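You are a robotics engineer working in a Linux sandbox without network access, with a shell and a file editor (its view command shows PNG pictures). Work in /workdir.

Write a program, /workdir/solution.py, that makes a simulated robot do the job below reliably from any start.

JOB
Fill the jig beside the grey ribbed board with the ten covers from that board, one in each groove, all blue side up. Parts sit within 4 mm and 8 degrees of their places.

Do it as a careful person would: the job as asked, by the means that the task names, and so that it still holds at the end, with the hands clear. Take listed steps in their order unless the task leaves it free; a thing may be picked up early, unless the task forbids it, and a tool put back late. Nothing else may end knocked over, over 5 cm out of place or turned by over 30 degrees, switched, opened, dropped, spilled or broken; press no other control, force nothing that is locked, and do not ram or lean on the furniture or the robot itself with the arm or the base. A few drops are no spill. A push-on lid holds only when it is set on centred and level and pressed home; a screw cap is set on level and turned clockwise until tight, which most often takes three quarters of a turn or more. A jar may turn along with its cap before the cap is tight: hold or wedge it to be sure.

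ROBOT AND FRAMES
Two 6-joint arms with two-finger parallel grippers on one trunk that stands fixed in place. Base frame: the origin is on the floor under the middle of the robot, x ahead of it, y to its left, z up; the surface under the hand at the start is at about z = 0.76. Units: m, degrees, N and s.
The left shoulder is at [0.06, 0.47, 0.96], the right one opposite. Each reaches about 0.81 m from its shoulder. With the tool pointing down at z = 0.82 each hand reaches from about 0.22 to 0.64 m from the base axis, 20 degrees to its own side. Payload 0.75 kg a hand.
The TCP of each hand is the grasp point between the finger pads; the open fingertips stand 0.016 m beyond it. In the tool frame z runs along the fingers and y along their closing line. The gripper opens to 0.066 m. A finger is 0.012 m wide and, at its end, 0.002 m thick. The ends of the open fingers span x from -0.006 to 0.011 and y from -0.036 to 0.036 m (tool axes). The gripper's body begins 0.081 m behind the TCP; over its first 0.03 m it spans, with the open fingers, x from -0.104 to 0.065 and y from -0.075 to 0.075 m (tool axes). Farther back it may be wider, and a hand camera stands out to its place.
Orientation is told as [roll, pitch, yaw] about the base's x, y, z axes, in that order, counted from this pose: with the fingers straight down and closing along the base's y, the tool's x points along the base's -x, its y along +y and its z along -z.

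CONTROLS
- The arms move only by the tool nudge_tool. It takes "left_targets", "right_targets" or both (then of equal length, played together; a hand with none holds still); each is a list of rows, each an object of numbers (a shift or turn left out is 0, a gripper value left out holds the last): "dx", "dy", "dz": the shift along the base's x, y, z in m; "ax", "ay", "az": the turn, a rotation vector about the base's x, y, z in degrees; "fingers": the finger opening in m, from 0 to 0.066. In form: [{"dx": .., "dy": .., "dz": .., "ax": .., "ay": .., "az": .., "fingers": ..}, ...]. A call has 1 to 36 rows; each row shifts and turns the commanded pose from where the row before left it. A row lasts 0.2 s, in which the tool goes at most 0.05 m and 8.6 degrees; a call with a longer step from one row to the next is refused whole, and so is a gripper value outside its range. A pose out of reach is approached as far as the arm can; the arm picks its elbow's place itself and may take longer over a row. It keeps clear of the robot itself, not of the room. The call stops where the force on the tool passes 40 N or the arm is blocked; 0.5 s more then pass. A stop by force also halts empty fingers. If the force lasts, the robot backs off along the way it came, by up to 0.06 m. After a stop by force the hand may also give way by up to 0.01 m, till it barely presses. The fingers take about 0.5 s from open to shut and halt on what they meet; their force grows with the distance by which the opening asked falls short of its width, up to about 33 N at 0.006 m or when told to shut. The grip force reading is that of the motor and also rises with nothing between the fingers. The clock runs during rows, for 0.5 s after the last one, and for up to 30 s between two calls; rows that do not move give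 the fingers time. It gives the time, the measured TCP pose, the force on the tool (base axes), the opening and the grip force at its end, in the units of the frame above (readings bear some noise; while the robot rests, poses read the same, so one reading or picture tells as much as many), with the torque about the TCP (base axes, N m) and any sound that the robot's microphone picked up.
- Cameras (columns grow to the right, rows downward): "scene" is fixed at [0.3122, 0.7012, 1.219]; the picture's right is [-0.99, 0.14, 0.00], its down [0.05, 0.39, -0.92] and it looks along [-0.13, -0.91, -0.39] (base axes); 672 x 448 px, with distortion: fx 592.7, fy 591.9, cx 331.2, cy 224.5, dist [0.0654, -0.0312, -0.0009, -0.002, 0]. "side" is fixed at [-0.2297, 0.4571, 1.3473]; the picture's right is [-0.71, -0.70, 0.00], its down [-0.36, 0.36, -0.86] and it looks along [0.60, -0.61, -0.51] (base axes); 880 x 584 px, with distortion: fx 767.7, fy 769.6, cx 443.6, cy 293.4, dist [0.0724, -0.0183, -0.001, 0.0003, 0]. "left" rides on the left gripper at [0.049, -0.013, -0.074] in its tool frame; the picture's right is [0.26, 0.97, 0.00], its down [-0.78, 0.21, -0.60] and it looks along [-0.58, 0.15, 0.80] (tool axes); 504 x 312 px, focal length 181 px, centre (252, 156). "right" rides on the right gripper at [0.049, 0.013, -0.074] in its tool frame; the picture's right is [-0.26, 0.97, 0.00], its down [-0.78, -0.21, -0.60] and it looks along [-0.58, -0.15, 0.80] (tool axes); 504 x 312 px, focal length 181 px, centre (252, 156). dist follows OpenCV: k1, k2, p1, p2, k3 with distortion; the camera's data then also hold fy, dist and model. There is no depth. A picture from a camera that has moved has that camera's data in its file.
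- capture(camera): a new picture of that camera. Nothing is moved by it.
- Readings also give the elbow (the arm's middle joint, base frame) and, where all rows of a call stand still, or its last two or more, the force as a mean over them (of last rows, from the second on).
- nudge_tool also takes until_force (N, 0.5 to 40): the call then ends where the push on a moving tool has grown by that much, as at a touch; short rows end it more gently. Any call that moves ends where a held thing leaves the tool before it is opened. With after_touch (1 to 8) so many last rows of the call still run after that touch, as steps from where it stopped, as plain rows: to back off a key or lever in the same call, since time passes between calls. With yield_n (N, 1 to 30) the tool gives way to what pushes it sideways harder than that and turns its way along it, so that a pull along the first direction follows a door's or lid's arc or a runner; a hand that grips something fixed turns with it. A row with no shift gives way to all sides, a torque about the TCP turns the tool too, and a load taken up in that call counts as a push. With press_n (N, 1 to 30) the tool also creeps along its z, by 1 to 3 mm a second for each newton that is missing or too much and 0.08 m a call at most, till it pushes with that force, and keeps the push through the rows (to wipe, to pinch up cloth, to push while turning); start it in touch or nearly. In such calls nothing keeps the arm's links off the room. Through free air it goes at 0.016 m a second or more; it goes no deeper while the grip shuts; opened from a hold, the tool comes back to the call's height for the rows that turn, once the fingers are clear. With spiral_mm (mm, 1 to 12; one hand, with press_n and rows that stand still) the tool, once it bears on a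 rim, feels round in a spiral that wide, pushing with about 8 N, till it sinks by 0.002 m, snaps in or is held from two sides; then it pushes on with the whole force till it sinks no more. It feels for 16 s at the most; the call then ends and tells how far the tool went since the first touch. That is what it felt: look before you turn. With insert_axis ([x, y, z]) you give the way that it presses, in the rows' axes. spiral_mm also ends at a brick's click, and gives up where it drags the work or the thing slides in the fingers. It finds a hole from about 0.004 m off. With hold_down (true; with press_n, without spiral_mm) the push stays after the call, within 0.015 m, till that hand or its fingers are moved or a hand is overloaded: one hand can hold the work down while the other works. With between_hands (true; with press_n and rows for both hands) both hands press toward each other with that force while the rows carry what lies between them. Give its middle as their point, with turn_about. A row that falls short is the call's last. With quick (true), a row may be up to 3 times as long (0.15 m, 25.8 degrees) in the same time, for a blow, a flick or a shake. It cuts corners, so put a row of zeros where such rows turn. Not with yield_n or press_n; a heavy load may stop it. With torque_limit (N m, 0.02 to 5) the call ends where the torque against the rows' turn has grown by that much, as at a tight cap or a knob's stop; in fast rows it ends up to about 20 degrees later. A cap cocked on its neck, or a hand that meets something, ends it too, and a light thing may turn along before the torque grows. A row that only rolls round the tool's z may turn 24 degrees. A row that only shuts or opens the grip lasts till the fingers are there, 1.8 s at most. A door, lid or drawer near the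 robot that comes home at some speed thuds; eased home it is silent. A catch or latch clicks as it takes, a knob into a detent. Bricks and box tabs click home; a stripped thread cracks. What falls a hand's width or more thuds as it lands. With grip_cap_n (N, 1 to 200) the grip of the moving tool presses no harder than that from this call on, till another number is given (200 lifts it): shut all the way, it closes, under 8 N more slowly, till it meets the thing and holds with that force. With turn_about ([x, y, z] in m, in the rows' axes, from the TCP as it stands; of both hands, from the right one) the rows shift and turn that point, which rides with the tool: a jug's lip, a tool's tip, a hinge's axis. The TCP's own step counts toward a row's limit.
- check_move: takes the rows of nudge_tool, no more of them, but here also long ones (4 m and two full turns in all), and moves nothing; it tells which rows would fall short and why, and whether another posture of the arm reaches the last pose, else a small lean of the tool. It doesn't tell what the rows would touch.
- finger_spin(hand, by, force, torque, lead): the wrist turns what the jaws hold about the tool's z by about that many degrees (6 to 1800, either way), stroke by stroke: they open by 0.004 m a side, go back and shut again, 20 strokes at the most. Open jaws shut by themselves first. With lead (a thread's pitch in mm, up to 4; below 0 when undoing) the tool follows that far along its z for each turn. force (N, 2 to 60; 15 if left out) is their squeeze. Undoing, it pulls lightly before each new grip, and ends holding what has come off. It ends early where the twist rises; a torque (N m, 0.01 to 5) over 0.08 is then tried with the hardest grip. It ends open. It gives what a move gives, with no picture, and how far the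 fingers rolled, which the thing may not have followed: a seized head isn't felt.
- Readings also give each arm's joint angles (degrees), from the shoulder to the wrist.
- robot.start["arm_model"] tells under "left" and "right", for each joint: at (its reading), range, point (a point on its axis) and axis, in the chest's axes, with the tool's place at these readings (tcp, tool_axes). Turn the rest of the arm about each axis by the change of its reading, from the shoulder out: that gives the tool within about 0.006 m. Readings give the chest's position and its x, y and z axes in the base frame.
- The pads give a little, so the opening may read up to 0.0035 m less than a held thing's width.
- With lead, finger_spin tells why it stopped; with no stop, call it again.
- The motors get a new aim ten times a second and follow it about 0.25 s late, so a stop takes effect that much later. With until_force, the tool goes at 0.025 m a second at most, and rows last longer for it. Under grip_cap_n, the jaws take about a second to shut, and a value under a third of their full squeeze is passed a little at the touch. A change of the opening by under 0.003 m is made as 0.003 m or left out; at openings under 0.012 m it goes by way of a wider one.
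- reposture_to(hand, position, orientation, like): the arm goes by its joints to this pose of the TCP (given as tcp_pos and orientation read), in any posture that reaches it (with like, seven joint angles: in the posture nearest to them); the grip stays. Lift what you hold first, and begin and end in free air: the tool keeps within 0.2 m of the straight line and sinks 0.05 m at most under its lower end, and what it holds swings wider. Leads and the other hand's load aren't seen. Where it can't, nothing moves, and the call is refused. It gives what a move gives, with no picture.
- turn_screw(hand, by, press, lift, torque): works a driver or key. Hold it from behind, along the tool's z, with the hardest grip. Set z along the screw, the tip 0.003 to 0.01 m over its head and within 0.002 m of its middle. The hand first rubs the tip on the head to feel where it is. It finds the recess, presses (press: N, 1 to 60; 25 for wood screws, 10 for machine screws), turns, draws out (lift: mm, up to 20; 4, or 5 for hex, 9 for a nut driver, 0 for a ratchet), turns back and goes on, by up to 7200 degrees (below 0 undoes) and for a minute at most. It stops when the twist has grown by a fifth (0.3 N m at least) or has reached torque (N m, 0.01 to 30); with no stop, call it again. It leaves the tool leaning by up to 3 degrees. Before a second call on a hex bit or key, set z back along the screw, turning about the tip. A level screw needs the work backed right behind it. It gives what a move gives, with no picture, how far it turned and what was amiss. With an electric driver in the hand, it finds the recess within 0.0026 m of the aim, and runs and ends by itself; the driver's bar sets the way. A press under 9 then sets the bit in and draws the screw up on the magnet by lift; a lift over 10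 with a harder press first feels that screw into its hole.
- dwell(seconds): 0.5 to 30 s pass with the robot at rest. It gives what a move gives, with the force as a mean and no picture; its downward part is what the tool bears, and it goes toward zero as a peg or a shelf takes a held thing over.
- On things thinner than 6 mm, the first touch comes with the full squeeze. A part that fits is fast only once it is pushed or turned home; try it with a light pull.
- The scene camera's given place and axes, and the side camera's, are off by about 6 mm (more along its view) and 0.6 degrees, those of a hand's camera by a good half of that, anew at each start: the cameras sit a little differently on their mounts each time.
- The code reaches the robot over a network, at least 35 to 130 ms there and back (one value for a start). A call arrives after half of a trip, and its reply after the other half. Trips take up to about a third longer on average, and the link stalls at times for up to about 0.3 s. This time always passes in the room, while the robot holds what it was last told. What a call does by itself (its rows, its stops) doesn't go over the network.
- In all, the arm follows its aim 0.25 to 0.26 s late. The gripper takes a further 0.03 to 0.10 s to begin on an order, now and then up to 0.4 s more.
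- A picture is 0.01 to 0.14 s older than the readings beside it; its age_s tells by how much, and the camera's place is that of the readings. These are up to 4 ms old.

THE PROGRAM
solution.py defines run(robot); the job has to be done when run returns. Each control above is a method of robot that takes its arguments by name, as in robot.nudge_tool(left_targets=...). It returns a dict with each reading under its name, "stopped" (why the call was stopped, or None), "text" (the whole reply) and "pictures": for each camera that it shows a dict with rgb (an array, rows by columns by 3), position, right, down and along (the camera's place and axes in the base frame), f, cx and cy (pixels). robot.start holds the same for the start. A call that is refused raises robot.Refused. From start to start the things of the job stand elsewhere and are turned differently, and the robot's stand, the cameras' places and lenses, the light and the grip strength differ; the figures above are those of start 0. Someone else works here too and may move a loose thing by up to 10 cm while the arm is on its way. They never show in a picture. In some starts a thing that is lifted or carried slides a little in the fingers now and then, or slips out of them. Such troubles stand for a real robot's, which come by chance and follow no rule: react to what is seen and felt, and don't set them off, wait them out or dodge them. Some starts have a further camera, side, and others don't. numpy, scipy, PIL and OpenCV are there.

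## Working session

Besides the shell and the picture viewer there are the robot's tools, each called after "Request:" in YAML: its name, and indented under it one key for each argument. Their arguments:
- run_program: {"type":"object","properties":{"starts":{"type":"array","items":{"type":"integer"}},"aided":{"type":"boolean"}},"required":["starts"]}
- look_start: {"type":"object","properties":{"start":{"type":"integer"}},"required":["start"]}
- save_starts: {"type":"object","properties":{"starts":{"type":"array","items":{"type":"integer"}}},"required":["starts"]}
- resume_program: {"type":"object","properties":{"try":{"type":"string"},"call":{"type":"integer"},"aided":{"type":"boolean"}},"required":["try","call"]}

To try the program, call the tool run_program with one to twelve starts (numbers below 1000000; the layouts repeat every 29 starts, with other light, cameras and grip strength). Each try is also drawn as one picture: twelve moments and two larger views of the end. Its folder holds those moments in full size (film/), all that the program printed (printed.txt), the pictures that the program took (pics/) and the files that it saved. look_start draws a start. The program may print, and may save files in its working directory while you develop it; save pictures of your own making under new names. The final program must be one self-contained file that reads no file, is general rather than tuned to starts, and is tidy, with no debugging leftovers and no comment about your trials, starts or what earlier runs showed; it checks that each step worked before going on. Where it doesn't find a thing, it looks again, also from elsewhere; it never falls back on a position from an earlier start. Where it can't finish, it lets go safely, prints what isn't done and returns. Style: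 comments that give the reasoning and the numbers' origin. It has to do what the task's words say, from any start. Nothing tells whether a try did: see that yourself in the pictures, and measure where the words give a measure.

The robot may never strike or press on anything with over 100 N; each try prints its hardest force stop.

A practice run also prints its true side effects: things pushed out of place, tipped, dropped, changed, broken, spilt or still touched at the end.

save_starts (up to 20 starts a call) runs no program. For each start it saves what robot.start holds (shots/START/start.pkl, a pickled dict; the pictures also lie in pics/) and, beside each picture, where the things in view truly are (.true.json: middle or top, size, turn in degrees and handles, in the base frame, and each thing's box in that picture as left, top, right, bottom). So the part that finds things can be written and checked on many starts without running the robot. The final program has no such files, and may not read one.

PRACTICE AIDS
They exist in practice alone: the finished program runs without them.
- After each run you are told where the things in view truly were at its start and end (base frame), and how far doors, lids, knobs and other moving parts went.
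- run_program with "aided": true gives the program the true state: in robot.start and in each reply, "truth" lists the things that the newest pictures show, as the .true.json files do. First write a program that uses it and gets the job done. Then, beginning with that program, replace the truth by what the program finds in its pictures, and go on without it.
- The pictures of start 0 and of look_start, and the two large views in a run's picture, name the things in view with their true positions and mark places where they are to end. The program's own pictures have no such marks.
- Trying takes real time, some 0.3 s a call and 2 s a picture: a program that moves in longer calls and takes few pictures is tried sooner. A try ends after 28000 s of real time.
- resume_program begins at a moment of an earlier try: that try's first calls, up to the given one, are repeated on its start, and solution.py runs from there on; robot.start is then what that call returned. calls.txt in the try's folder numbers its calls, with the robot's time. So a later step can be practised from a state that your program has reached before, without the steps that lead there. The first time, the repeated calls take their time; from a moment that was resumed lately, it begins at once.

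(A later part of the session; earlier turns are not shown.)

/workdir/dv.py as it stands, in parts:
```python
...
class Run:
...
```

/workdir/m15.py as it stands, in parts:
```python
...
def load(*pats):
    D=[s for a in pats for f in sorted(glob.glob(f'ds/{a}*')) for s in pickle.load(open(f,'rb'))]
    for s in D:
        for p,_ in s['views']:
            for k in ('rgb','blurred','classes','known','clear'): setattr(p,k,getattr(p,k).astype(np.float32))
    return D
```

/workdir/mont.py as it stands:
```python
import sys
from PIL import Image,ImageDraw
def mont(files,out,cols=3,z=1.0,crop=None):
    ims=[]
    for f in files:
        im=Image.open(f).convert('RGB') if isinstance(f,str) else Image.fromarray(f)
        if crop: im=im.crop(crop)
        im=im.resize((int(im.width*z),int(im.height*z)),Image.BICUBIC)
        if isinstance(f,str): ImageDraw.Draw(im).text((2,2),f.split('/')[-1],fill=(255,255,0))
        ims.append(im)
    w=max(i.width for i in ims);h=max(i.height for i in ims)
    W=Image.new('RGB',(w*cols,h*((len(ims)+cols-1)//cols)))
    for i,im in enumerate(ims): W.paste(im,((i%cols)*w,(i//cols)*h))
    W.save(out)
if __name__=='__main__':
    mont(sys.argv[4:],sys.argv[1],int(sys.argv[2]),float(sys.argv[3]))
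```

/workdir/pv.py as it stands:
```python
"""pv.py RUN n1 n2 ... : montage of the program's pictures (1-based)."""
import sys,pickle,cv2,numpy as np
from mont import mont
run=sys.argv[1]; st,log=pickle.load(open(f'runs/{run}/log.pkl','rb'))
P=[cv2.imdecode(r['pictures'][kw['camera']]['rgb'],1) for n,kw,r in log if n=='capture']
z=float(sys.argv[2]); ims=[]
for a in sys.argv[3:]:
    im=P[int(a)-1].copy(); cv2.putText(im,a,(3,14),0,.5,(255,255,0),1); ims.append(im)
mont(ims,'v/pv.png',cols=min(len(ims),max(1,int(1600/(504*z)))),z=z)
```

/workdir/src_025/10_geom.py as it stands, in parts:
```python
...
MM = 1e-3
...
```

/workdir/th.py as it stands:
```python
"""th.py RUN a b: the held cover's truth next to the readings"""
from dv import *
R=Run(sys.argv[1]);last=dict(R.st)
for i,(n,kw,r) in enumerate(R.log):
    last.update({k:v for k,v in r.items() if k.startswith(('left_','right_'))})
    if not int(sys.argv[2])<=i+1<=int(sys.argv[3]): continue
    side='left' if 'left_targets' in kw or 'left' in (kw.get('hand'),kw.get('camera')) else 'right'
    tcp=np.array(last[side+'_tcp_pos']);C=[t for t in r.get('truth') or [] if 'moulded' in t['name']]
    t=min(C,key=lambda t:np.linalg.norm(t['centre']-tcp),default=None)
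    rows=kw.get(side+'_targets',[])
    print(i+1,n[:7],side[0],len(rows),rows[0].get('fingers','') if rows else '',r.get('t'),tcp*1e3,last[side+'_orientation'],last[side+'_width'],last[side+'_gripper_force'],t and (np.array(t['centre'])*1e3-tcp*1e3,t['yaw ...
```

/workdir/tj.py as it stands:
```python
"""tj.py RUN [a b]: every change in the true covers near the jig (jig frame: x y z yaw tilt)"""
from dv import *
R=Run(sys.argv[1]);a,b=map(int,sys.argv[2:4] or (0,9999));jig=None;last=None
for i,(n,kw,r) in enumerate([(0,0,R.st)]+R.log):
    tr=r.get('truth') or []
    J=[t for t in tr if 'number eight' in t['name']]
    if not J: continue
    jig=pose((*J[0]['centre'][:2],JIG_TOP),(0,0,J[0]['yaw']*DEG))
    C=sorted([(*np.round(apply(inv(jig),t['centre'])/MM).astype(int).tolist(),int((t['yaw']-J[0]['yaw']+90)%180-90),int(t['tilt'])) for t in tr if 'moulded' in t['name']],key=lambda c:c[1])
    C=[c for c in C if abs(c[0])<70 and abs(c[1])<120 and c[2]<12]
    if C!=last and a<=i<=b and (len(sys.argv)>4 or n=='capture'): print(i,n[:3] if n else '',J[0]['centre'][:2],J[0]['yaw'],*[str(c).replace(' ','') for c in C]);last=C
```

```bash
cd /workdir && python3 tj.py 028_start16 | cut -c1-230; grep -v "^$" runs/028_start16/printed.txt | grep "Setback\|choose\|stock\|fill \|put \|turn over\|shut\|felt\|on jig" | awk -F'[][]' '{n=$2+0; if(n>0) k=n; if(k>200&&k<1000) print}' | cut -c1-170
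```

```text
5 cap [0.351, -0.101] -175.0
28 cap [0.351, -0.101] -175.0 (13,-64,1,3,3)
45 cap [0.351, -0.101] -175.0
53 cap [0.351, -0.101] -175.0 (5,-46,2,-15,12)
69 cap [0.351, -0.101] -175.0
78 cap [0.351, -0.101] -175.0 (69,-19,-14,82,0)
100 cap [0.351, -0.101] -175.0 (69,-18,11,82,17)
103 cap [0.351, -0.101] -175.0
106 cap [0.351, -0.101] -175.0 (1,68,10,-1,18)
109 cap [0.351, -0.101] -175.0 (0,66,0,0,0)
124 cap [0.351, -0.101] -175.0 (0,-66,5,0,3) (0,66,0,0,0)
127 cap [0.351, -0.101] -175.0 (-1,-66,0,-1,0) (0,66,0,0,0)
144 cap [0.351, -0.101] -175.0 (-1,-66,0,-1,0) (0,53,7,0,12) (0,66,0,0,0)
147 cap [0.351, -0.101] -175.0 (-1,-66,0,-1,0) (0,52,0,0,0) (0,66,0,0,0)
165 cap [0.351, -0.101] -175.0 (-1,-66,0,-1,0) (-1,-52,7,0,4) (0,52,0,0,0) (0,66,0,0,0)
168 cap [0.351, -0.101] -175.0 (-1,-66,0,-1,0) (-1,-52,0,-1,0) (0,52,0,0,0) (0,66,0,0,0)
180 cap [0.351, -0.101] -175.0 (-1,-66,0,-1,0) (-1,-52,0,-1,0) (-2,37,9,0,12) (0,52,0,0,0) (0,66,0,0,0)
183 cap [0.351, -0.101] -175.0 (-1,-66,0,-1,0) (-1,-52,0,-1,0) (-2,37,8,0,12) (0,52,0,0,0) (0,66,0,0,0)
186 cap [0.351, -0.101] -175.0 (-1,-66,0,-1,0) (-1,-52,0,-1,0) (-2,37,0,-1,0) (0,52,0,0,0) (0,66,0,0,0)
202 cap [0.351, -0.101] -175.0 (65,-78,-14,83,0) (-1,-66,0,-1,0) (-1,-52,0,-1,0) (-2,37,0,-1,0) (0,52,0,0,0) (0,66,0,0,0)
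208 cap [0.351, -0.101] -175.0 (65,-77,10,83,14) (-1,-66,0,-1,0) (-1,-52,0,-1,0) (-2,37,0,-1,0) (0,52,0,0,0) (0,66,0,0,0)
217 cap [0.351, -0.101] -175.0 (-1,-66,0,-1,0) (-1,-52,0,-1,0) (0,34,5,20,0) (-2,37,0,0,0) (0,52,0,0,0) (0,66,0,0,0)
234 cap [0.351, -0.101] -175.0 (-1,-66,0,-1,0) (-1,-52,0,-1,0) (-2,36,0,0,0) (0,52,0,0,0) (0,66,0,0,0)
268 cap [0.351, -0.101] -175.0 (-1,-66,0,-1,0) (-1,-52,0,-1,0) (0,22,8,-1,13) (-2,36,0,0,0) (0,52,0,0,0) (0,66,0,0,0)
271 cap [0.351, -0.101] -175.0 (-1,-66,0,-1,0) (-1,-52,0,-1,0) (-1,22,0,0,0) (-2,36,0,0,0) (0,52,0,0,0) (0,66,0,0,0)
286 cap [0.351, -0.101] -175.0 (-1,-66,0,-1,0) (-1,-52,0,-1,0) (1,-39,8,0,8) (-1,22,0,0,0) (-2,36,0,0,0) (0,52,0,0,0) (0,66,0,0,0)
290 cap [0.351, -0.101] -175.0 (-1,-66,0,-1,0) (-1,-52,0,-1,0) (0,-37,8,0,8) (-1,22,0,0,0) (-2,36,0,0,0) (0,52,0,0,0) (0,66,0,0,0)
293 cap [0.351, -0.101] -175.0 (-1,-66,0,-1,0) (-1,-52,0,-1,0) (0,-37,0,-1,0) (-1,22,0,0,0) (-2,36,0,0,0) (0,52,0,0,0) (0,66,0,0,0)
308 cap [0.351, -0.101] -175.0 (-1,-66,0,-1,0) (-1,-52,0,-1,0) (0,-37,0,-1,0) (0,7,8,0,4) (-1,22,0,0,0) (-2,36,0,0,0) (0,52,0,0,0) (0,66,0,0,0)
311 cap [0.351, -0.101] -175.0 (-1,-66,0,-1,0) (-1,-52,0,-1,0) (0,-37,0,-1,0) (0,7,0,0,0) (-1,22,0,0,0) (-2,36,0,0,0) (0,52,0,0,0) (0,66,0,0,0)
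728 cap [0.351, -0.101] -175.0 (-1,-66,0,-1,0) (-1,-52,0,-1,0) (0,-37,0,-1,0) (-1,-7,10,-1,15) (0,7,0,0,0) (-1,22,0,0,0) (-2,36,0,0,0) (0,52,0,0,0) (0,66,0,0,0)
731 cap [0.351, -0.101] -175.0 (-1,-66,0,-1,0) (-1,-52,0,-1,0) (0,-37,0,-1,0) (-1,-12,2,-9,17) (0,7,0,0,0) (-1,22,0,0,0) (-2,36,0,0,0) (0,52,0,0,0) (0,66,0,0,0)
755 cap [0.351, -0.101] -175.0 (-1,-66,0,-1,0) (-1,-52,0,-1,0) (0,-37,0,-1,0) (-2,-12,1,0,31) (0,7,0,0,0) (-1,22,0,0,0) (-2,36,0,0,0) (0,52,0,0,0) (0,66,0,0,0)
789 cap [0.351, -0.101] -175.0 (-1,-66,0,-1,0) (-1,-52,0,-1,0) (0,-37,0,-1,0) (-3,-8,0,0,0) (0,7,0,0,0) (-1,22,0,0,0) (-2,36,0,0,0) (0,52,0,0,0) (0,66,0,0,0)
[206]   shut 0.0116 [-0.3  1.3 -0.4]
[208] fill right 3 1
Setback: the right hand has lost its cover.
[225]  stock 5 4 [(True, array([ 359., -135.,  783.]))]
[225] choose right True [ 358.9 -135.2  783. ] 28 lean 0 effort -493
[228]     on jig (array([  0.1, -33.7,   7. ]), 21)
[232]   shut 0.012 [-0.9  0.1 -1.6]
[234] put right [280. -90. 760.]
[250]  stock 5 5 [(True, array([282., -93., 765.]))]
[250] choose right True [281.9 -92.9 765. ] -91 lean 0 effort 6
[255]   felt 3.0 1.1009934664645282
[260]   shut 0.0116 [ 0.9  0.6 -0.1]
[262] fill right 3 1
[271] choose left True [439.2  77.  776.1] 96 lean 20 effort 44
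[278]   shut 0.0116 [-0.2 -0.9  0.1]
[280] fill left 7 1
[293] choose right True [473.3  69.9 776. ] -95 lean 30 effort 53
[300]   shut 0.012 [ 1.  -0.3  0.2]
[302] fill right 4 1
[311] choose left False [435.8 147.7 770.9] 88 lean 0 effort 107
[316]   shut 0.012 [0.1 1.3 0.2]
[318] turn over left
Setback: the left hand has lost its cover.
[363]  stock 2 8 [(False, array([344., -89., 776.]))]
[363] choose right False [344.1 -89.3 776. ] 7 lean 0 effort 633
[365]     on jig []
Setback: a cover isn't where it was.
[404]  stock 2 8 [(False, array([366., -83., 776.]))]
[404] choose right False [366.  -82.6 776. ] 7 lean 0 effort 633
[407]     on jig []
Setback: a cover isn't where it was.
[446]  stock 2 8 [(False, array([366., -83., 776.]))]
[446] choose right False [366.4 -82.8 776. ] 7 lean 0 effort 663
[449]     on jig []
Setback: a cover isn't where it was.
[488]  stock 2 8 [(False, array([366., -84., 776.]))]
[488] choose right False [365.8 -83.6 776. ] -173 lean 0 effort 693
[492]     on jig []
Setback: a cover isn't where it was.
[531]  stock 2 8 [(False, array([367., -83., 776.]))]
[531] choose left False [366.7 -83.2 776. ] 7 lean 25 effort 668
[534]     on jig (array([4.6, 7.5, 0. ]), 0)
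[536]     on jig []
Setback: a cover isn't where it was.
[573]  stock 2 8 [(False, array([557., 309., 760.]))]
[573] choose left False [345.4 113.9 762.9] -168 lean 0 effort 107
[577]   shut 0.012 [ 0.8 -0.  -0. ]
[579] turn over left
Setback: the left hand has lost its cover.
[624]  stock 2 8 [(False, array([344., -90., 776.]))]
[624] choose right False [344.  -89.6 776. ] 7 lean 0 effort 663
[626]     on jig []
Setback: a cover isn't where it was.
[661]  stock 2 8 [(False, array([557., 309., 760.]))]
[661] choose left False [381.5 136.8 769.9] 107 lean 0 effort 106
[666]   felt 3.0 4.349971180645507
[672]   shut 0.012 [ 1.4  0.2 -0.7]
[674] turn over left
[690] put right [280. -90. 760.]
Setback: the right hand has lost its cover.
[707]  stock 2 8 [(True, array([277., -95., 765.]))]
[707] choose right True [276.7 -95.5 765. ] -91 lean 0 effort 6
[712]   felt 3.0 -0.2504600945641977
[718]   shut 0.0116 [-0.5 -0.2  0.6]
[720] fill right 5 1
Setback: a cover may not lie level in its groove.
[746]  stock 2 8 [(True, array([353., -91., 781.]))]
[746] choose left True [353.  -91.3 781.1] 178 lean 30 effort 608
[749]     on jig (array([-0. , 12.3,  7. ]), 171)
[751]   shut 0.004 [-0.8  1.   0.9]
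[755]     on jig []
Setback: a cover isn't where it was.
[772]  stock 1 9 []
[793] choose left False [353.2 105.1 768.7] -141 lean 0 effort 107
[799]   felt 3.0 5.840840211828291
[804]   shut 0.0 [ 0.8 -0.3  0.8]
[810]   shut 0.0 [-0.2 -0.4  1. ]
Setback: the fingers don't close on a cover.
[829]  stock 1 9 []
[829] choose left False [354.1 103.9 768.5] -142 lean 0 effort 137
[833]   felt 3.0 3.8946974613847107
[838]   shut 0.0 [-0.7 -1.6  0.2]
[844]   shut 0.0 [ 1.  -0.2  1. ]
Setback: the fingers don't close on a cover.
[863]  stock 1 9 []
[863] choose left False [354.2 104.1 768.5] -142 lean 0 effort 167
[868]   shut 0.0176 [ -6.1  -3.9 -14.9]
[878]   shut 0.0 [ 0.4  0.  -0.3]
Setback: the fingers don't close on a cover.
[897]  stock 1 9 []
[897] choose left True [310.5 124.  767.8] -179 lean 0 effort 45
[901]   shut 0.012 [1.3 0.3 0.1]
[903] put left [280.   0. 760.]
Setback: the left hand has lost its cover.
[950]  stock 1 9 [(False, array([343., -84., 776.]))]
[950] choose right False [343.4 -83.7 776. ] 7 lean 0 effort 693
[952]     on jig []
Setback: a cover isn't where it was.
[989]  stock 1 9 [(False, array([556., 308., 760.]))]
[989] choose left False [555.8 307.9 760. ] -178 lean 10 effort 118
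Setback: a cover isn't where it was.
```

```bash
cd /workdir && cat > m26.py <<'E'
"""true tilt of blue covers just after the pick, against the side error"""
from dv import *
import glob,re
for d in sorted(sum([glob.glob(f'runs/{a}*') for a in sys.argv[1:]],[])):
    try: R=Run(d[5:])
    except Exception: continue
    out=[]
    for l in open(d+'/printed.txt'):
        m=re.match(r'\[(\d+)\]   shut (\S+) \[([^\]]*)\]',l)
        if not m: continue
        i=int(m[1])-1;n,kw,r=R.log[i];side='left' if 'left_targets' in kw else 'right';tcp=np.array(r[side+'_tcp_pos'])
        def near(r): return min([t for t in r.get('truth') or [] if 'moulded' in t['name']],key=lambda t:np.linalg.norm(t['centre']-tcp),default=None)
        a,b=near(R.log[i-1][2]),near(r)
        if a and b and a['tilt']<90:
            y=np.radians(a['yaw']);dy=(np.array(b['centre'])-a['centre'])@[-np.sin(y),np.cos(y),0]/MM
            out.append(f"{side[0]}{b['tilt']}({abs(dy):.0f})"+('' if .0085<float(m[2])<.015 else '!')+('' if abs(a['centre'][2]-.773)<.0011 else '*'))
    print(d[5:],*out)
E
python3 m26.py 023 025 026 028; python3 th.py 028_start16 315 322 | cut -c1-200;  python3 th.py 028_start16 575 582 | cut -c1-200; python3 th.py 028_start16 862 905 | cut -c1-200 | grep -v capture
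```

```text
023_start1 r0(1) r2(1) r5(1) r55(0)! r2(1) r5(0) r1(0) r5(1) r14(0)* r3(0) r2(1) l2(0) r5(0) r1(0) r0(0)
023_start11 r3(1) r2(0) l3(1) l4(1) l5(1) l0(0) l4(0) l19(1)* l0(4)! l6(2) r15(1)* l2(0) r12(1)* r89(0)!* r17(2)* r6(0)*
023_start14 r4(0) r5(0) r4(0) r2(0) r2(1) l2(0) l4(1) l2(0) l5(1) r22(0)* r12(1)*
023_start16 l5(1) r5(0) l3(1) r7(0)* l3(0) l3(0) r13(0)* l3(1) r18(1)* l0(1) r1(1)* r7(0)* l2(1) r7(0)* r7(0)* r13(0)* r2(0)!*
023_start3 r3(1) r17(0)* r13(1)* r4(1) r2(1)* r14(1)* r2(1) r5(1) r2(1) r2(0) r58(2)!* r23(0)* r12(0)* r2(0) l3(1) r8(0)* r15(1)* r7(0)*
023_start5 r4(1) r4(1) r0(0) r2(1) l3(0) r18(0)* r4(0) r5(0) l2(0) r19(1)* r18(1)* r11(0)*
025_start16 l0(0) r0(1)* l98(1)! l0(0)! l90(1)! l2(0) r1(1) l3(0) r1(0)* r96(1)!* r7(0)*
025_start20 r3(0) r3(1) r2(0) r2(0) r2(0) r3(1) r0(2)! r3(1) r3(0) r11(1) r0(4)! r2(0) r0(0)!*
025_start27 r3(0) r1(0) r0(0) r2(0) r2(0) r0(0) l4(1) r0(2)! r5(0) l4(0) r3(1) r0(0)!* r24(1)* r0(1)!* r12(1)*
025_start8 r2(1) r2(0) r5(1) r6(2) r21(3) r1(1) r10(1) r59(1)! r5(1) r2(0) r3(0)
026_start14 r4(0) r0(0)! r0(2)! r6(1) r4(0) r0(0)* r6(0)* l2(1) l2(1) l4(0) l3(1) l4(1) r12(1)* r20(1)* r13(0)*
026_start27 r0(0) r0(1) r5(1) r5(1) r5(1) r2(0) l4(0) r4(0) l0(0)! l3(0) r2(1) r22(1)* r16(1)*
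026_start5 r5(1) r0(2)! r3(1) r0(0) r3(0) l7(1) r0(0)* r6(0) l5(0) r6(0)* l3(1) r6(1)* r13(0)* r89(0)!* r6(0)*
026_start8 r6(1) r2(0) r3(1) r3(0) r5(1) r7(1) r3(2) r2(1) r3(0) r2(1)
028_start12 l2(0) r5(1)* l4(0) r12(1)* l5(1) l2(1) l2(1) l4(0) l0(0) r12(1)* l3(0) r23(2)* r13(0)* r7(0)*
028_start16 l4(1) r5(0)* r16(1)* r17(1)* l2(1) r7(1) l3(1) r3(0) l6(1) r13(1)* r1(1)* r13(1)* l8(2) r3(1) r14(1)* l90(1)!* l2(0)*
028_start20 r4(1) r5(0) r5(1) r3(1) r4(1) r4(1) r2(0) r4(0) r0(0) r4(1)
028_start3 r5(1) r2(0) r3(2) r0(0) r5(1) r4(0) r2(0) l0(0) r0(0)* r6(1)* r13(0)*
315 nudge_t l 13 0.024 899.2 [439.3 161.6 786.6] [-0.1, -0.7, 88.3] 0.0236 0.1 (array([ -0.3, -12.6, -13.6]), -94.0, 180) 
316 nudge_t l 3 0.0 900.7 [439.2 161.8 786.5] [-0.1, -0.7, 88.3] 0.012 33.1 (array([ -1.2, -11.8, -12.5]), -94.0, 180) 
317 nudge_t l 5  902.3 [437.9 163.4 808.5] [0.2, -1.1, 88.3] 0.012 32.5 (array([ -0.9, -12.4, -13.5]), -94.0, 179) 
318 capture l 0  None [437.9 163.4 808.5] [0.2, -1.1, 88.3] 0.012 32.5 (array([ -0.9, -12.4, -13.5]), -94.0, 179) 
319 nudge_t l 36  910.3 [362.  124.5 918.3] [-88.9, -0.3, -2.3] 0.0036 32.6 (array([-10. , -15.5,  -2.3]), 177.0, 173) 
320 dwell r 0  911.4 [ 311.8 -380.2 1040. ] [-0.6, -0.7, 0.3] 0.016 0.1 (array([  45.2,  213.2, -264. ]), -175.0, 0) 
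321 repostu l 0  912.3 [361.9 124.4 918.5] [-89.0, -0.5, -2.1] 0.0036 33.3 (array([ -9.9, -15.4,  -2.5]), 177.0, 173) 
322 repostu r 0  913.1 [ 311.7 -379.9 1040.2] [-0.5, -0.7, 0.3] 0.016 0.0 (array([  45.3,  212.9, -264.2]), -175.0, 0) 
575 capture l 0  None [348.  115.  803.6] [-0.9, -0.3, -167.9] 0.0188 0.0 (array([ -6. ,  -3. , -37.6]), -171.0, 180) 
576 nudge_t l 13 0.019 1624.6 [347.  114.5 779.6] [-0.7, -0.8, -168.7] 0.0184 0.1 (array([ -5. ,  -3.5, -13.6]), -171.0, 180) 
577 nudge_t l 3 0.0 1626.0 [346.9 114.6 779.6] [-0.7, -0.8, -168.7] 0.012 33.0 (array([ -4.9,  -1.6, -12.6]), -170.0, 180) 
578 nudge_t l 5  1627.7 [344.8 116.1 802.3] [-1.1, -0.9, -168.8] 0.012 33.0 (array([ -4.8,  -1.1, -13.3]), -171.0, 179) 
579 capture l 0  None [344.8 116.1 802.3] [-1.1, -0.9, -168.8] 0.012 33.0 (array([ -4.8,  -1.1, -13.3]), -171.0, 179) 
580 nudge_t l 36  1635.7 [352.1 123.3 930.8] [-92.4, -3.0, 0.6] 0.0036 32.6 (array([  5.9, -11.3,  -0.8]), 0.0, 6) 
581 dwell r 0  1636.8 [ 310.5 -381.  1039.5] [-1.4, -0.9, -0.1] 0.0656 0.2 (array([  46.5,  214. , -263.5]), -175.0, 0) 
582 repostu l 0  1637.7 [352.1 123.5 929.3] [-92.3, -2.8, 0.6] 0.0036 33.3 (array([  5.9, -10.5,  -0.3]), 0.0, 6) 
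862 nudge_t l 22 0.066 2396.1 [ 347.4  175.6 1012.6] [0.4, 1.1, -45.5] 0.0656 0.1 (array([   2.6,  -73.6, -240.6]), -143.0, 166) 
864 nudge_t l 23 0.066 2402.0 [359.3 102.4 812.2] [-11.9, 1.0, -51.9] 0.0656 0.1 (array([ -9.3,  -0.4, -40.2]), -143.0, 166) 
866 nudge_t l 13 0.066 2405.6 [357.8  98.8 786.1] [-11.6, 0.8, -51.5] 0.0656 0.0 (array([ -7.8,   3.2, -14.1]), -143.0, 166) 
867 nudge_t l 13 0.066 2408.8 [356.4  99.7 786.2] [-11.5, 1.1, -51.7] 0.0656 0.0 (array([ -6.4,   2.3, -14.2]), -143.0, 166) 
868 nudge_t l 3 0.0 2410.2 [359.2  95.3 801. ] [-12.1, -0.5, -51.3] 0.0176 32.9 (array([-16.2,  -1.3, -16. ]), -133.0, 140) 
869 nudge_t l 3 0.066 2411.8 [358.1  99.2 791.3] [-11.5, 0.6, -51.8] 0.0656 0.1 (array([-15.1,   3.8, -19.3]), -127.0, 168) 
870 nudge_t l 5  2413.4 [356.1 100.7 812.6] [-11.6, 1.3, -51.9] 0.0656 0.1 (array([-13.1,   2.3, -40.6]), -127.0, 168) 
871 nudge_t l 15 0.066 2417.1 [356.7 100.1 809.7] [-11.4, 1.3, -51.8] 0.0656 0.0 (array([-13.7,   2.9, -37.7]), -127.0, 168) 
873 nudge_t l 18 0.066 2421.7 [350.  103.3 811.4] [-11.8, 1.2, -35.9] 0.0656 0.0 (array([ -7. ,  -0.3, -39.4]), -127.0, 168) 
875 nudge_t l 12 0.066 2425.0 [350.8  99.5 789.2] [-12.0, 0.4, -35.9] 0.0652 0.0 (array([ -7.8,   3.5, -17.2]), -128.0, 168) 
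876 nudge_t l 13 0.066 2428.3 [349.7  99.4 788.9] [-12.0, 0.4, -36.5] 0.0648 0.1 (array([ -7.7,   3.6, -16.9]), -129.0, 168) 
877 nudge_t l 13 0.066 2431.5 [349.7  99.6 788.9] [-11.9, 0.6, -36.3] 0.0648 0.0 (array([ -8.7,   3.4, -16.9]), -129.0, 168) 
878 nudge_t l 3 0.0 2433.3 [349.3 103.1 785.9] [-11.8, 1.1, -36.1] 0.0 25.4 (array([-42.3,  17.9, -19.9]), 179.0, 0) 
879 nudge_t l 3 0.066 2434.9 [347.3 100.5 787.1] [-12.0, 1.0, -36.2] 0.0652 0.1 (array([-38.3,  22.5, -21.1]), 179.0, 0) 
880 nudge_t l 5  2436.6 [345.5 101.5 808.5] [-11.9, 1.5, -36.3] 0.0656 0.0 (array([-37.5,  21.5, -42.5]), 179.0, 0) 
881 dwell r 0  2437.7 [ 313.3 -379.6 1040.9] [-0.6, -0.6, -0.2] 0.0656 0.1 (array([  43.7,  212.6, -264.9]), -175.0, 0) 
882 repostu l 0  2438.5 [345.8 100.9 810.1] [-11.8, 1.3, -36.4] 0.0656 0.0 (array([-37.8,  22.1, -44.1]), 179.0, 0) 
883 repostu r 0  2439.4 [ 312.9 -379.7 1041.1] [-0.6, -0.5, -0.2] 0.0656 0.1 (array([  44.1,  212.7, -265.1]), -175.0, 0) 
884 nudge_t l 3 0.0656 2440.6 [345.7 100.8 810. ] [-11.8, 1.3, -36.4] 0.0656 0.1 (array([-37.7,  22.2, -44. ]), 179.0, 0) 
885 nudge_t l 5  2442.2 [343.6 103.  831.1] [-11.7, 1.8, -36.5] 0.0656 0.0 (array([-35.6,  20. , -65.1]), 179.0, 0) 
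886 nudge_t l 16  2446.2 [ 309.4  379.4 1033.4] [0.7, 0.4, 0.0] 0.0656 0.1 (array([  -1.4, -256.4, -267.4]), 179.0, 0) 
887 nudge_t r 36 0.066 2454.0 [ 332.1 -138.1  925.7] [1.1, -0.6, 162.5] 0.0656 0.0 (array([  23.9,    1.1, -149.7]), -175.0, 0) 
888 nudge_t r 17  2458.1 [ 337.2 -102.7  892.3] [0.9, -0.9, -173.1] 0.0656 0.1 (array([  14.8,   -5.3, -116.3]), -175.0, 0) 
890 nudge_t r 18 0.066 2462.8 [ 340.5 -145.2  833.3] [0.7, -1.0, -173.4] 0.0656 0.0 (array([ 15.5,  -7.8, -57.3]), -175.0, 0) 
892 nudge_t r 18 0.066 2467.6 [327.8 -64.4 832.7] [1.0, -1.2, -173.2] 0.0656 0.0 (array([ 20.2,   0.4, -56.7]), 4.0, 0) 
894 nudge_t r 36  2476.4 [ 316.3 -337.2 1010.9] [-0.5, 0.1, 23.9] 0.0656 0.2 (array([  40.7,  170.2, -234.9]), -175.0, 0) 
895 nudge_t r 5  2478.0 [ 312.5 -379.8 1034.2] [-0.9, 0.1, 0.3] 0.0656 0.0 (array([  44.5,  212.8, -258.2]), -175.0, 0) 
896 nudge_t l 23 0.066 2483.3 [ 344.5  169.7 1007.5] [0.4, 1.1, -46.6] 0.0656 0.0 (array([ -36.5,  -46.7, -241.5]), 179.0, 0) 
898 nudge_t l 36 0.024 2491.8 [295.4 123.3 806. ] [-0.7, -0.3, -178.5] 0.0244 0.0 (array([ 12.6,  -0.3, -40. ]), 179.0, 0) 
900 nudge_t l 12 0.024 2495.2 [295.7 124.5 781.3] [-1.1, -0.2, -178.9] 0.0244 0.0 (array([ 12.3,  -1.5, -15.3]), 179.0, 0) 
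901 nudge_t l 3 0.0 2496.7 [295.9 124.2 781.1] [-0.9, -0.1, -178.9] 0.012 33.3 (array([ 12.1,  -1.2, -14.1]), 180.0, 2) 
902 nudge_t l 5  2498.3 [294.9 125.1 804. ] [-1.3, -0.3, -178.9] 0.012 33.2 (array([ 12.1,  -1.1, -15. ]), 179.0, 2) 
904 nudge_t l 36  2502.7 [291.   90.5 828. ] [-0.5, 1.0, -102.3] 0.0 22.6 (array([  55. , -125.5,  -52. ]), 4.0, 0) stopped in row 16 (left hand): the held thing left the tool;
905 dwell r 0  2503.8 [ 313.2 -380.5 1038.4] [-0.7, -0.6, -0.2] 0.0656 0.1 (array([  43.8,  213.5, -262.4]), -175.0, 0) 
```

```bash
cd /workdir && grep -l grip_cap *.py src_*/*.py; cat > m27.py <<'E'
"""natural slips: what the hand did, and where the cover came to rest"""
from dv import *
import glob
tot=0
for d in sorted(sum([glob.glob(f'runs/{a}*') for a in sys.argv[1:]],[])):
    try: st,log=pickle.load(open(d+'/log.pkl','rb'))
    except Exception: continue
    last=dict(st);carry=0;out=[]
    for i,(n,kw,r) in enumerate(log):
        if n=='nudge_tool' and not r.get('injected'):
            s='left' if 'left_targets' in kw else 'right';rows=kw[s+'_targets']
            if .0085<last[s+'_width']<.015 and last[s+'_gripper_force']>5 and 'fingers' not in rows[0] and 'left_width' in r:
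                carry+=len(rows)
                if r[s+'_width']<.0085 and not log[min(i+1,len(log)-1)][2].get('injected'):
                    out.append(f"{i+1}:{s[0]} w={r[s+'_width']*1e3:.1f} h={r[s+'_tcp_pos'][2]-.776:.3f} {'stop' if r['stopped'] else ''}")
        last.update({k:v for k,v in r.items() if k.startswith(('left_','right_'))})
    if carry: print(d[5:],carry,*out,sep=' | ')
E
python3 m27.py 01 02 | awk -F'|' 'NF>2' | cut -c1-260;  python3 m27.py 01 02 | awk -F'|' 'NF==2' | tr '\n' ' '
```

```text
014_start0 | 370 | 36:r w=0.0 h=0.050 stop
015_start4 | 804 | 38:r w=0.0 h=0.087 stop | 124:l w=0.0 h=0.249 stop | 171:l w=0.0 h=0.118 stop | 279:l w=0.0 h=0.230 stop
015_start5 | 1013 | 228:l w=0.0 h=0.029 stop
015_start7 | 1836 | 114:l w=0.0 h=0.022 stop | 410:r w=2.0 h=0.031 
019_start4 | 772 | 176:l w=0.0 h=0.023 stop
019_start7 | 300 | 100:r w=0.0 h=0.032 stop
021_start10 | 287 | 42:r w=0.0 h=0.036 stop
021_start13 | 365 | 109:l w=0.0 h=0.051 stop
022_start6 | 310 | 67:r w=0.0 h=0.042 stop | 113:l w=4.0 h=0.036 
023_start14 | 789 | 83:r w=2.6 h=0.049  | 214:l w=3.7 h=0.126 
023_start16 | 1478 | 75:l w=0.0 h=0.054 stop | 285:r w=0.0 h=0.050 stop | 390:r w=3.6 h=0.023  | 426:r w=3.6 h=0.022  | 584:r w=3.6 h=0.057 
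024_start12 | 1053 | 79:l w=0.0 h=0.020 stop | 300:r w=0.0 h=0.042 stop
024_start42 | 624 | 113:l w=0.0 h=0.055 stop | 184:l w=3.7 h=0.125  | 266:l w=0.0 h=0.135 stop
025_start16 | 851 | 20:l w=3.6 h=0.052  | 151:l w=0.0 h=0.032 stop | 178:r w=0.0 h=0.055 stop | 369:r w=0.0 h=0.052 stop
025_start20 | 960 | 133:r w=0.0 h=0.062 stop | 168:l w=3.6 h=0.126  | 199:l w=3.8 h=0.124  | 333:l w=0.0 h=0.126 
026_start14 | 1394 | 87:r w=0.0 h=0.024 stop | 400:r w=3.7 h=0.047 
028_start12 | 1381 | 20:l w=0.0 h=0.058 stop | 412:r w=3.9 h=0.044 
028_start16 | 1559 | 19:l w=0.0 h=0.083 stop | 46:r w=0.0 h=0.054 stop | 210:r w=2.8 h=0.047  | 319:l w=3.6 h=0.142  | 580:l w=3.6 h=0.155  | 691:r w=3.6 h=0.026  | 904:l w=0.0 h=0.052 stop
012_start0 | 592 013_start0 | 564 013_start3 | 640 014_start3 | 1096 015_start1 | 1133 015_start2 | 909 015_start6 | 989 017_start2 | 56 017_start6 | 80 019_start2 | 887 019_start6 | 585 019_start8 | 649 019_start9 | 490 021_start21 | 281 021_start27 | 261 021_start35 | 344 021_start6 | 297 023_start1 | 1373 023_start11 | 1865 023_start3 | 1188 023_start5 | 924 024_start2 | 1367 024_start27 | 1217 025_start27 | 957 025_start8 | 1440 026_start27 | 936 026_start5 | 916 026_start8 | 1211 028_start20 | 980 028_start3 | 824 
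```

```bash
cd /workdir && grep -v "^$" runs/028_start16/printed.txt | awk -F'[][]' '{n=$2+0; if(n>0) k=n; if(k>=340&&k<364) print}' | grep -v band | cut -c1-150 | head -40; python3 - <<'E'
from dv import *
R=Run('028_start16')
for i in (345,346,347,348,349,350,351,352,353):
    print(i+1,R.log[i][0],[(t['centre'],t['yaw'],t['tilt']) for t in R.log[i][2].get('truth') or [] if 'moulded' in t['name'] and t['centre'][1]>0])
E
```

```text
[340]   picture 89 left
[340]    level 67 0.99 turn [0.2 0.2] rise -0.1 tilt [-0.7  0.1] lift -1.1 doubt [1.8 1.1]
[340]   jig [362.3 -95.3 776. ] 7.6
[340]     cover True [488.  242.7 765. ] -90 0 0.0
[340]     cover True [346.9 225.7 765. ] -90 0 0.0
[342]   picture 90 left
[342]    level 359 0.91 turn [-0.3  0.1] rise -0.5 tilt [-1.   0.3] lift -1.6 doubt [2.  0.5]
[342]   jig [363.2 -92.6 776. ] 7.3
[342]     cover True [451.2 284.1 765. ] -90 0 0.0
[344]   picture 91 left
[344]    level 60 0.94 turn [-0.  -0.8] rise 0.1 tilt [-1.  -0.6] lift -1.5 doubt [3.  1.4]
[344]   jig [ 364.4 -100.5  776. ] 7.0
[344]     cover True [541.3 259.9 765. ] -90 0 0.0
[344]     cover True [417.3 242.9 765. ] -90 0 0.0
[344]     cover False [556.1 307.7 760.4] 2 36 0.62
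[344]     cover False [568.6 116.5 759.5] -84 28 0.48
[347]   picture 92 right
[347]    level 620 0.95 turn [-0.6  2.2] rise -0.0 tilt [0.2 1.5] lift -1.1 doubt [0.7 0.3]
[347]   jig [ 351.3 -102.2  776. ] 7.0
[347]     cover True [306.   -1.6 773.2] -90 0 0.0
[349]   picture 93 right
[349]    level 438 0.94 turn [ 0.2 -1.5] rise -0.5 tilt [ 0.5 -0.1] lift -1.6 doubt [0.6 0.8]
[349]   jig [ 353.7 -105.9  776. ] 6.8
[349]     cover True [397.8 -24.4 765. ] -90 0 0.0
[349]     cover True [529.9  -5.6 765. ] -92 2 0.03
[349]     cover True [529.6 -55.4 765. ] -90 0 0.0
[349]     cover True [399.3 -70.9 765. ] -90 0 0.0
[352]   picture 94 left
[352]     cover True [445.6 341.9 765. ] -90 0 0.0
[352]     cover True [454.4 226.2 765.4] -83 4 0.07
[352]     cover True [448.7 273.7 765. ] -84 0 0.0
[354]   picture 95 left
[354]     cover True [536.3 270.8 764.5] -88 6 0.1
[354]     cover True [403.6 465.1 765. ] -90 0 0.0
[354]     cover True [408.3 351.9 765. ] -90 0 0.0
[354]     cover True [412.9 262.  765. ] -90 0 0.0
[354]     cover True [540.8 225.4 764.2] -90 4 0.07
[354]     cover False [541.4 366.4 759. ] 13 26 0.45
[354]     cover False [544.1 306.8 759.9] -6 24 0.41
[357]   picture 96 right
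346 nudge_tool [([0.358, 0.074, 0.773], -95.0, 180), ([0.342, 0.112, 0.766], -171.0, 180)]
347 capture [([0.358, 0.074, 0.773], -95.0, 180), ([0.342, 0.112, 0.766], -171.0, 180)]
348 nudge_tool [([0.358, 0.074, 0.773], -95.0, 180), ([0.342, 0.112, 0.766], -171.0, 180)]
349 capture [([0.358, 0.074, 0.773], -95.0, 180), ([0.342, 0.112, 0.766], -171.0, 180)]
350 nudge_tool [([0.358, 0.074, 0.773], -95.0, 180), ([0.342, 0.112, 0.766], -171.0, 180)]
351 nudge_tool [([0.358, 0.074, 0.773], -95.0, 180), ([0.342, 0.112, 0.766], -171.0, 180)]
352 capture [([0.358, 0.074, 0.773], -95.0, 180), ([0.342, 0.112, 0.766], -171.0, 180)]
353 nudge_tool [([0.358, 0.074, 0.773], -95.0, 180), ([0.342, 0.112, 0.766], -171.0, 180)]
354 capture [([0.358, 0.074, 0.773], -95.0, 180), ([0.342, 0.112, 0.766], -171.0, 180)]
```

```bash
cd /workdir && grep -v "^$" runs/028_start16/printed.txt | awk -F'[][]' '{n=$2+0; if(n>0) k=n; if((k>=333&&k<339)||(k>=788&&k<800)) print}' | grep -v band | cut -c1-150 | head -60; python3 pv.py 028_start16 1.5 87 88 
```

```text
[334]   picture 87 right
[334]    level 524 0.98 turn [-0.   0.1] rise -0.8 tilt [ 0.9 -0.8] lift -1.1 doubt [0.2 0.3]
[334]   jig [ 354.3 -101.9  776. ] 6.9
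[334]     roll 0 [-0.1  0.1 -0.1  0.8 -0.1  0. ] 1.9 40 1.0
[334]     roll 1 [ 0.9  0.  -0.  -0.8 -0.2 -0. ] 2.2 42 1.0
[334]     roll 2 [ 1.5  0.2 -0.1  0.5 -0.1  0.3] 2.3 45 1.0
[334]     roll 3 [ 0.4  0.  -0.   1.4 -0.1  0.2] 2.5 49 1.0
[334]     roll 4 [ 0.6  0.1 -0.  -0.2 -0.1 -0. ] 2.8 50 0.96
[334]  filled [1 1 1 1 1 0 0 1 1 1] askew [] rolls [ 1.7  0.8  2.1  2.3  1.7  0.   0.  -4.1 -6.1 -4.9]
[338]   picture 88 left
[338]    level 194 0.94 turn [-0.1 -0.1] rise -0.4 tilt [-0.9 -0.1] lift -1.0 doubt [1.4 0.4]
[338]   board [401.1 115.9 771. ] -90.2
[338]     cover False [345.3 113.5 763. ] -168 58 1.0
[338]     cover False [362.8  76.2 771. ] -92 51 1.0
[338]     cover False [344.6 104.3 769.4] -14 17 0.29
[789]   picture 239 right
[789]    level 176 0.99 turn [-0.4 -0.7] rise -1.2 tilt [ 0.8 -0.6] lift -1.5 doubt [0.6 0.7]
[789]   jig [ 353.4 -102.7  776. ] 6.9
[789]     roll 0 [ 0.2 -0.1  0.1  3.5  0.3  0.4] 3.0 53 0.91
[789]     roll 1 [ 0.8 -0.1  0.1  4.2  0.2  0.1] 3.1 50 0.86
[789]     roll 2 [ 1.7 -0.1  0.   5.   0.2  0.4] 3.1 53 0.91
[789]     roll 3 [ 0.4 -0.1  0.   3.8  0.2  0.2] 3.2 52 0.9
[789]     roll 4 [0.3 0.  0.  0.4 0.1 0.1] 3.2 51 0.88
[789]     roll 5 [ 2.8  0.   0.   5.2 -0.1  0.2] 3.2 56 0.97
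[789]     roll 7 [ 0.3 -0.1 -0.  -8.8  0.1 -0.1] 3.0 57 0.98
[789]     roll 8 [  0.7   0.1   0.1 -11.7   0.1   0.1] 2.9 54 0.93
[789]     roll 9 [ 0.5  0.   0.  -8.1  0.1 -0.1] 3.0 55 0.95
[789]     cover True [ 307.2 -122.7  765. ] -83 17 0.31
[791]   picture 240 right
[791]    level 635 0.95 turn [ 0.1 -0.2] rise 1.1 tilt [ 0.9 -0.8] lift -0.4 doubt [0.2 0.2]
[791]   jig [ 350.8 -102.5  776. ] 7.0
[791]     roll 5 [ 2.8  0.1  0.1  1.5 -0.   0.2] 2.7 50 0.94
[791]     roll 7 [ 0.6 -0.2 -0.2 -1.5 -0.  -0.1] 2.4 51 1.0
[791]     roll 8 [ 0.9 -0.  -0.1 -3.4 -0.  -0.1] 2.2 54 0.96
[791]     roll 9 [ 0.5 -0.1 -0.  -3.7  0.1  0.2] 2.1 53 0.91
[793]   picture 241 right
[793]    level 570 0.98 turn [-0.1  0. ] rise -0.4 tilt [ 0.9 -0.8] lift -0.8 doubt [0.3 0.3]
[793]   jig [ 354.4 -101.8  776. ] 7.0
[793]     roll 0 [-0.1  0.1 -0.1  0.4 -0.   0. ] 1.9 38 0.97
[793]     roll 1 [ 0.7  0.  -0.  -1.1 -0.2 -0.1] 2.1 41 1.0
[793]     roll 2 [ 1.5  0.2 -0.1  0.4 -0.1  0.2] 2.3 44 1.0
[793]     roll 3 [ 0.3  0.1 -0.   1.4 -0.1  0.2] 2.5 48 1.0
[793]     roll 4 [ 0.6  0.   0.   0.2 -0.1 -0.1] 2.7 52 1.0
[793]  filled [1 1 1 1 1 1 0 1 1 1] askew [] rolls [ 1.3  0.7  2.   2.3  0.3  3.   0.  -4.4 -6.3 -5.1]
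[793] choose left False [353.2 105.1 768.7] -141 lean 0 effort 107
[797]   picture 242 left
[797]    level 67 0.99 turn [ 0. -0.] rise -0.0 tilt [-0.6 -0.1] lift -0.9 doubt [2.8 1.6]
[797]   board [398.2 116.1 771. ] -90.1
[797]     cover False [349.5 103.7 767.4] -141 57 0.98
[797]   away [ 1.3 -1.1  1.  -0.3  0.  -0.3]
[798]    settle 0 [ 1.  -0.2 -0.1]
[799]   felt 3.0 5.840840211828291
```

View /workdir/v/pv.png

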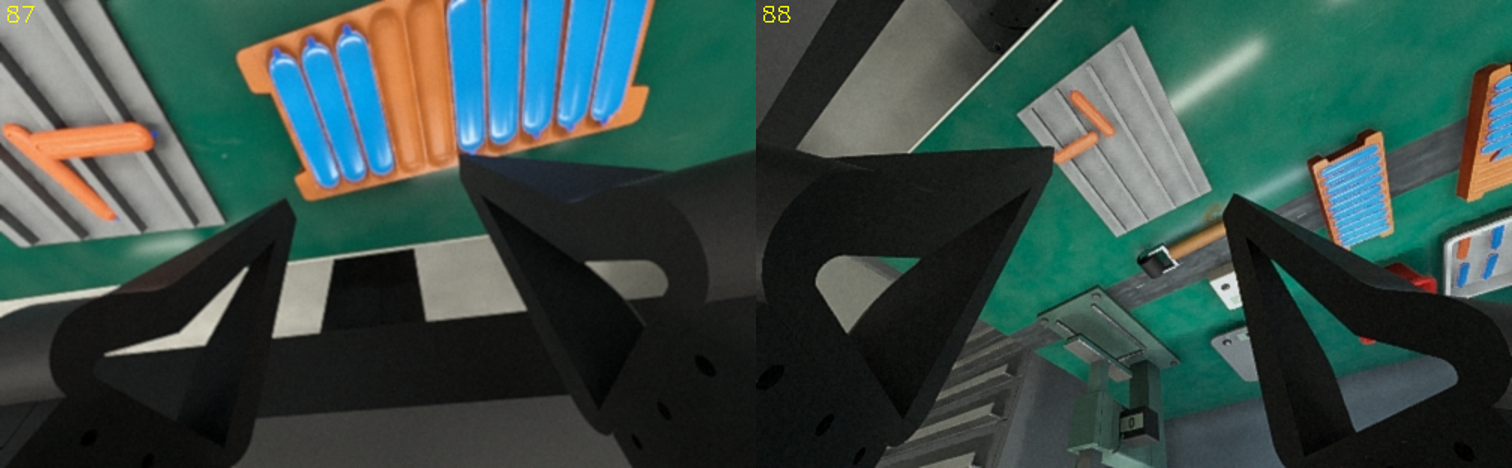

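```bash
cd /workdir && python3 - <<'E'
import re,glob,numpy as np
for d in sorted(glob.glob('runs/02[3-8]*')):
    out=[];n=0
    for l in open(d+'/printed.txt'):
        m=re.match(r'\[(\d+)\]    held \[([^\]]*)\] tip in cover \[([^\]]*)\] (\d+) (\S+)',l)
        if m:
            n+=1;v=np.array(m[2].split(),float)
            if abs(v[0])>2.5 or abs(v[2])>2.2 or abs(v[4])>6 or int(m[4])<15: out.append(f'{m[1]}:x{v[0]:.0f},z{v[2]:.0f},p{v[4]:.0f},n{m[4]}')
    print(d[5:],n,*out)
E
```

```text
023_start1 44
023_start11 57 236:x4,z0,p3,n29 407:x1,z-2,p-2,n28 474:x1,z-2,p-3,n25
023_start14 35
023_start16 50 606:x1,z3,p2,n49
023_start3 53 321:x3,z0,p-1,n23
023_start5 44
024_start12 39
024_start2 54 253:x-2,z-3,p-3,n32 298:x-2,z-3,p-3,n35
024_start27 60 229:x0,z-0,p-1,n13
024_start42 32
025_start16 23
025_start20 42 290:x1,z-0,p1,n6 294:x1,z0,p0,n2 311:x1,z0,p0,n5
025_start27 44 77:x1,z1,p1,n10 192:x3,z-0,p-3,n26 213:x0,z-1,p-1,n14 215:x1,z0,p-0,n13 217:x1,z0,p-1,n13 244:x3,z1,p-2,n26
025_start8 53 225:x3,z1,p-2,n30
026_start14 52 155:x-3,z0,p1,n28 421:x-1,z-1,p1,n10
026_start27 47 279:x1,z3,p2,n24
026_start5 47 296:x-0,z-3,p-2,n30
026_start8 51 186:x3,z1,p-1,n30
027_start14 0
028_start12 50
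028_start16 44 674:x0,z-2,p-8,n28 690:x-0,z-4,p-5,n27
028_start20 45 138:x1,z-2,p-6,n26
028_start3 42
```

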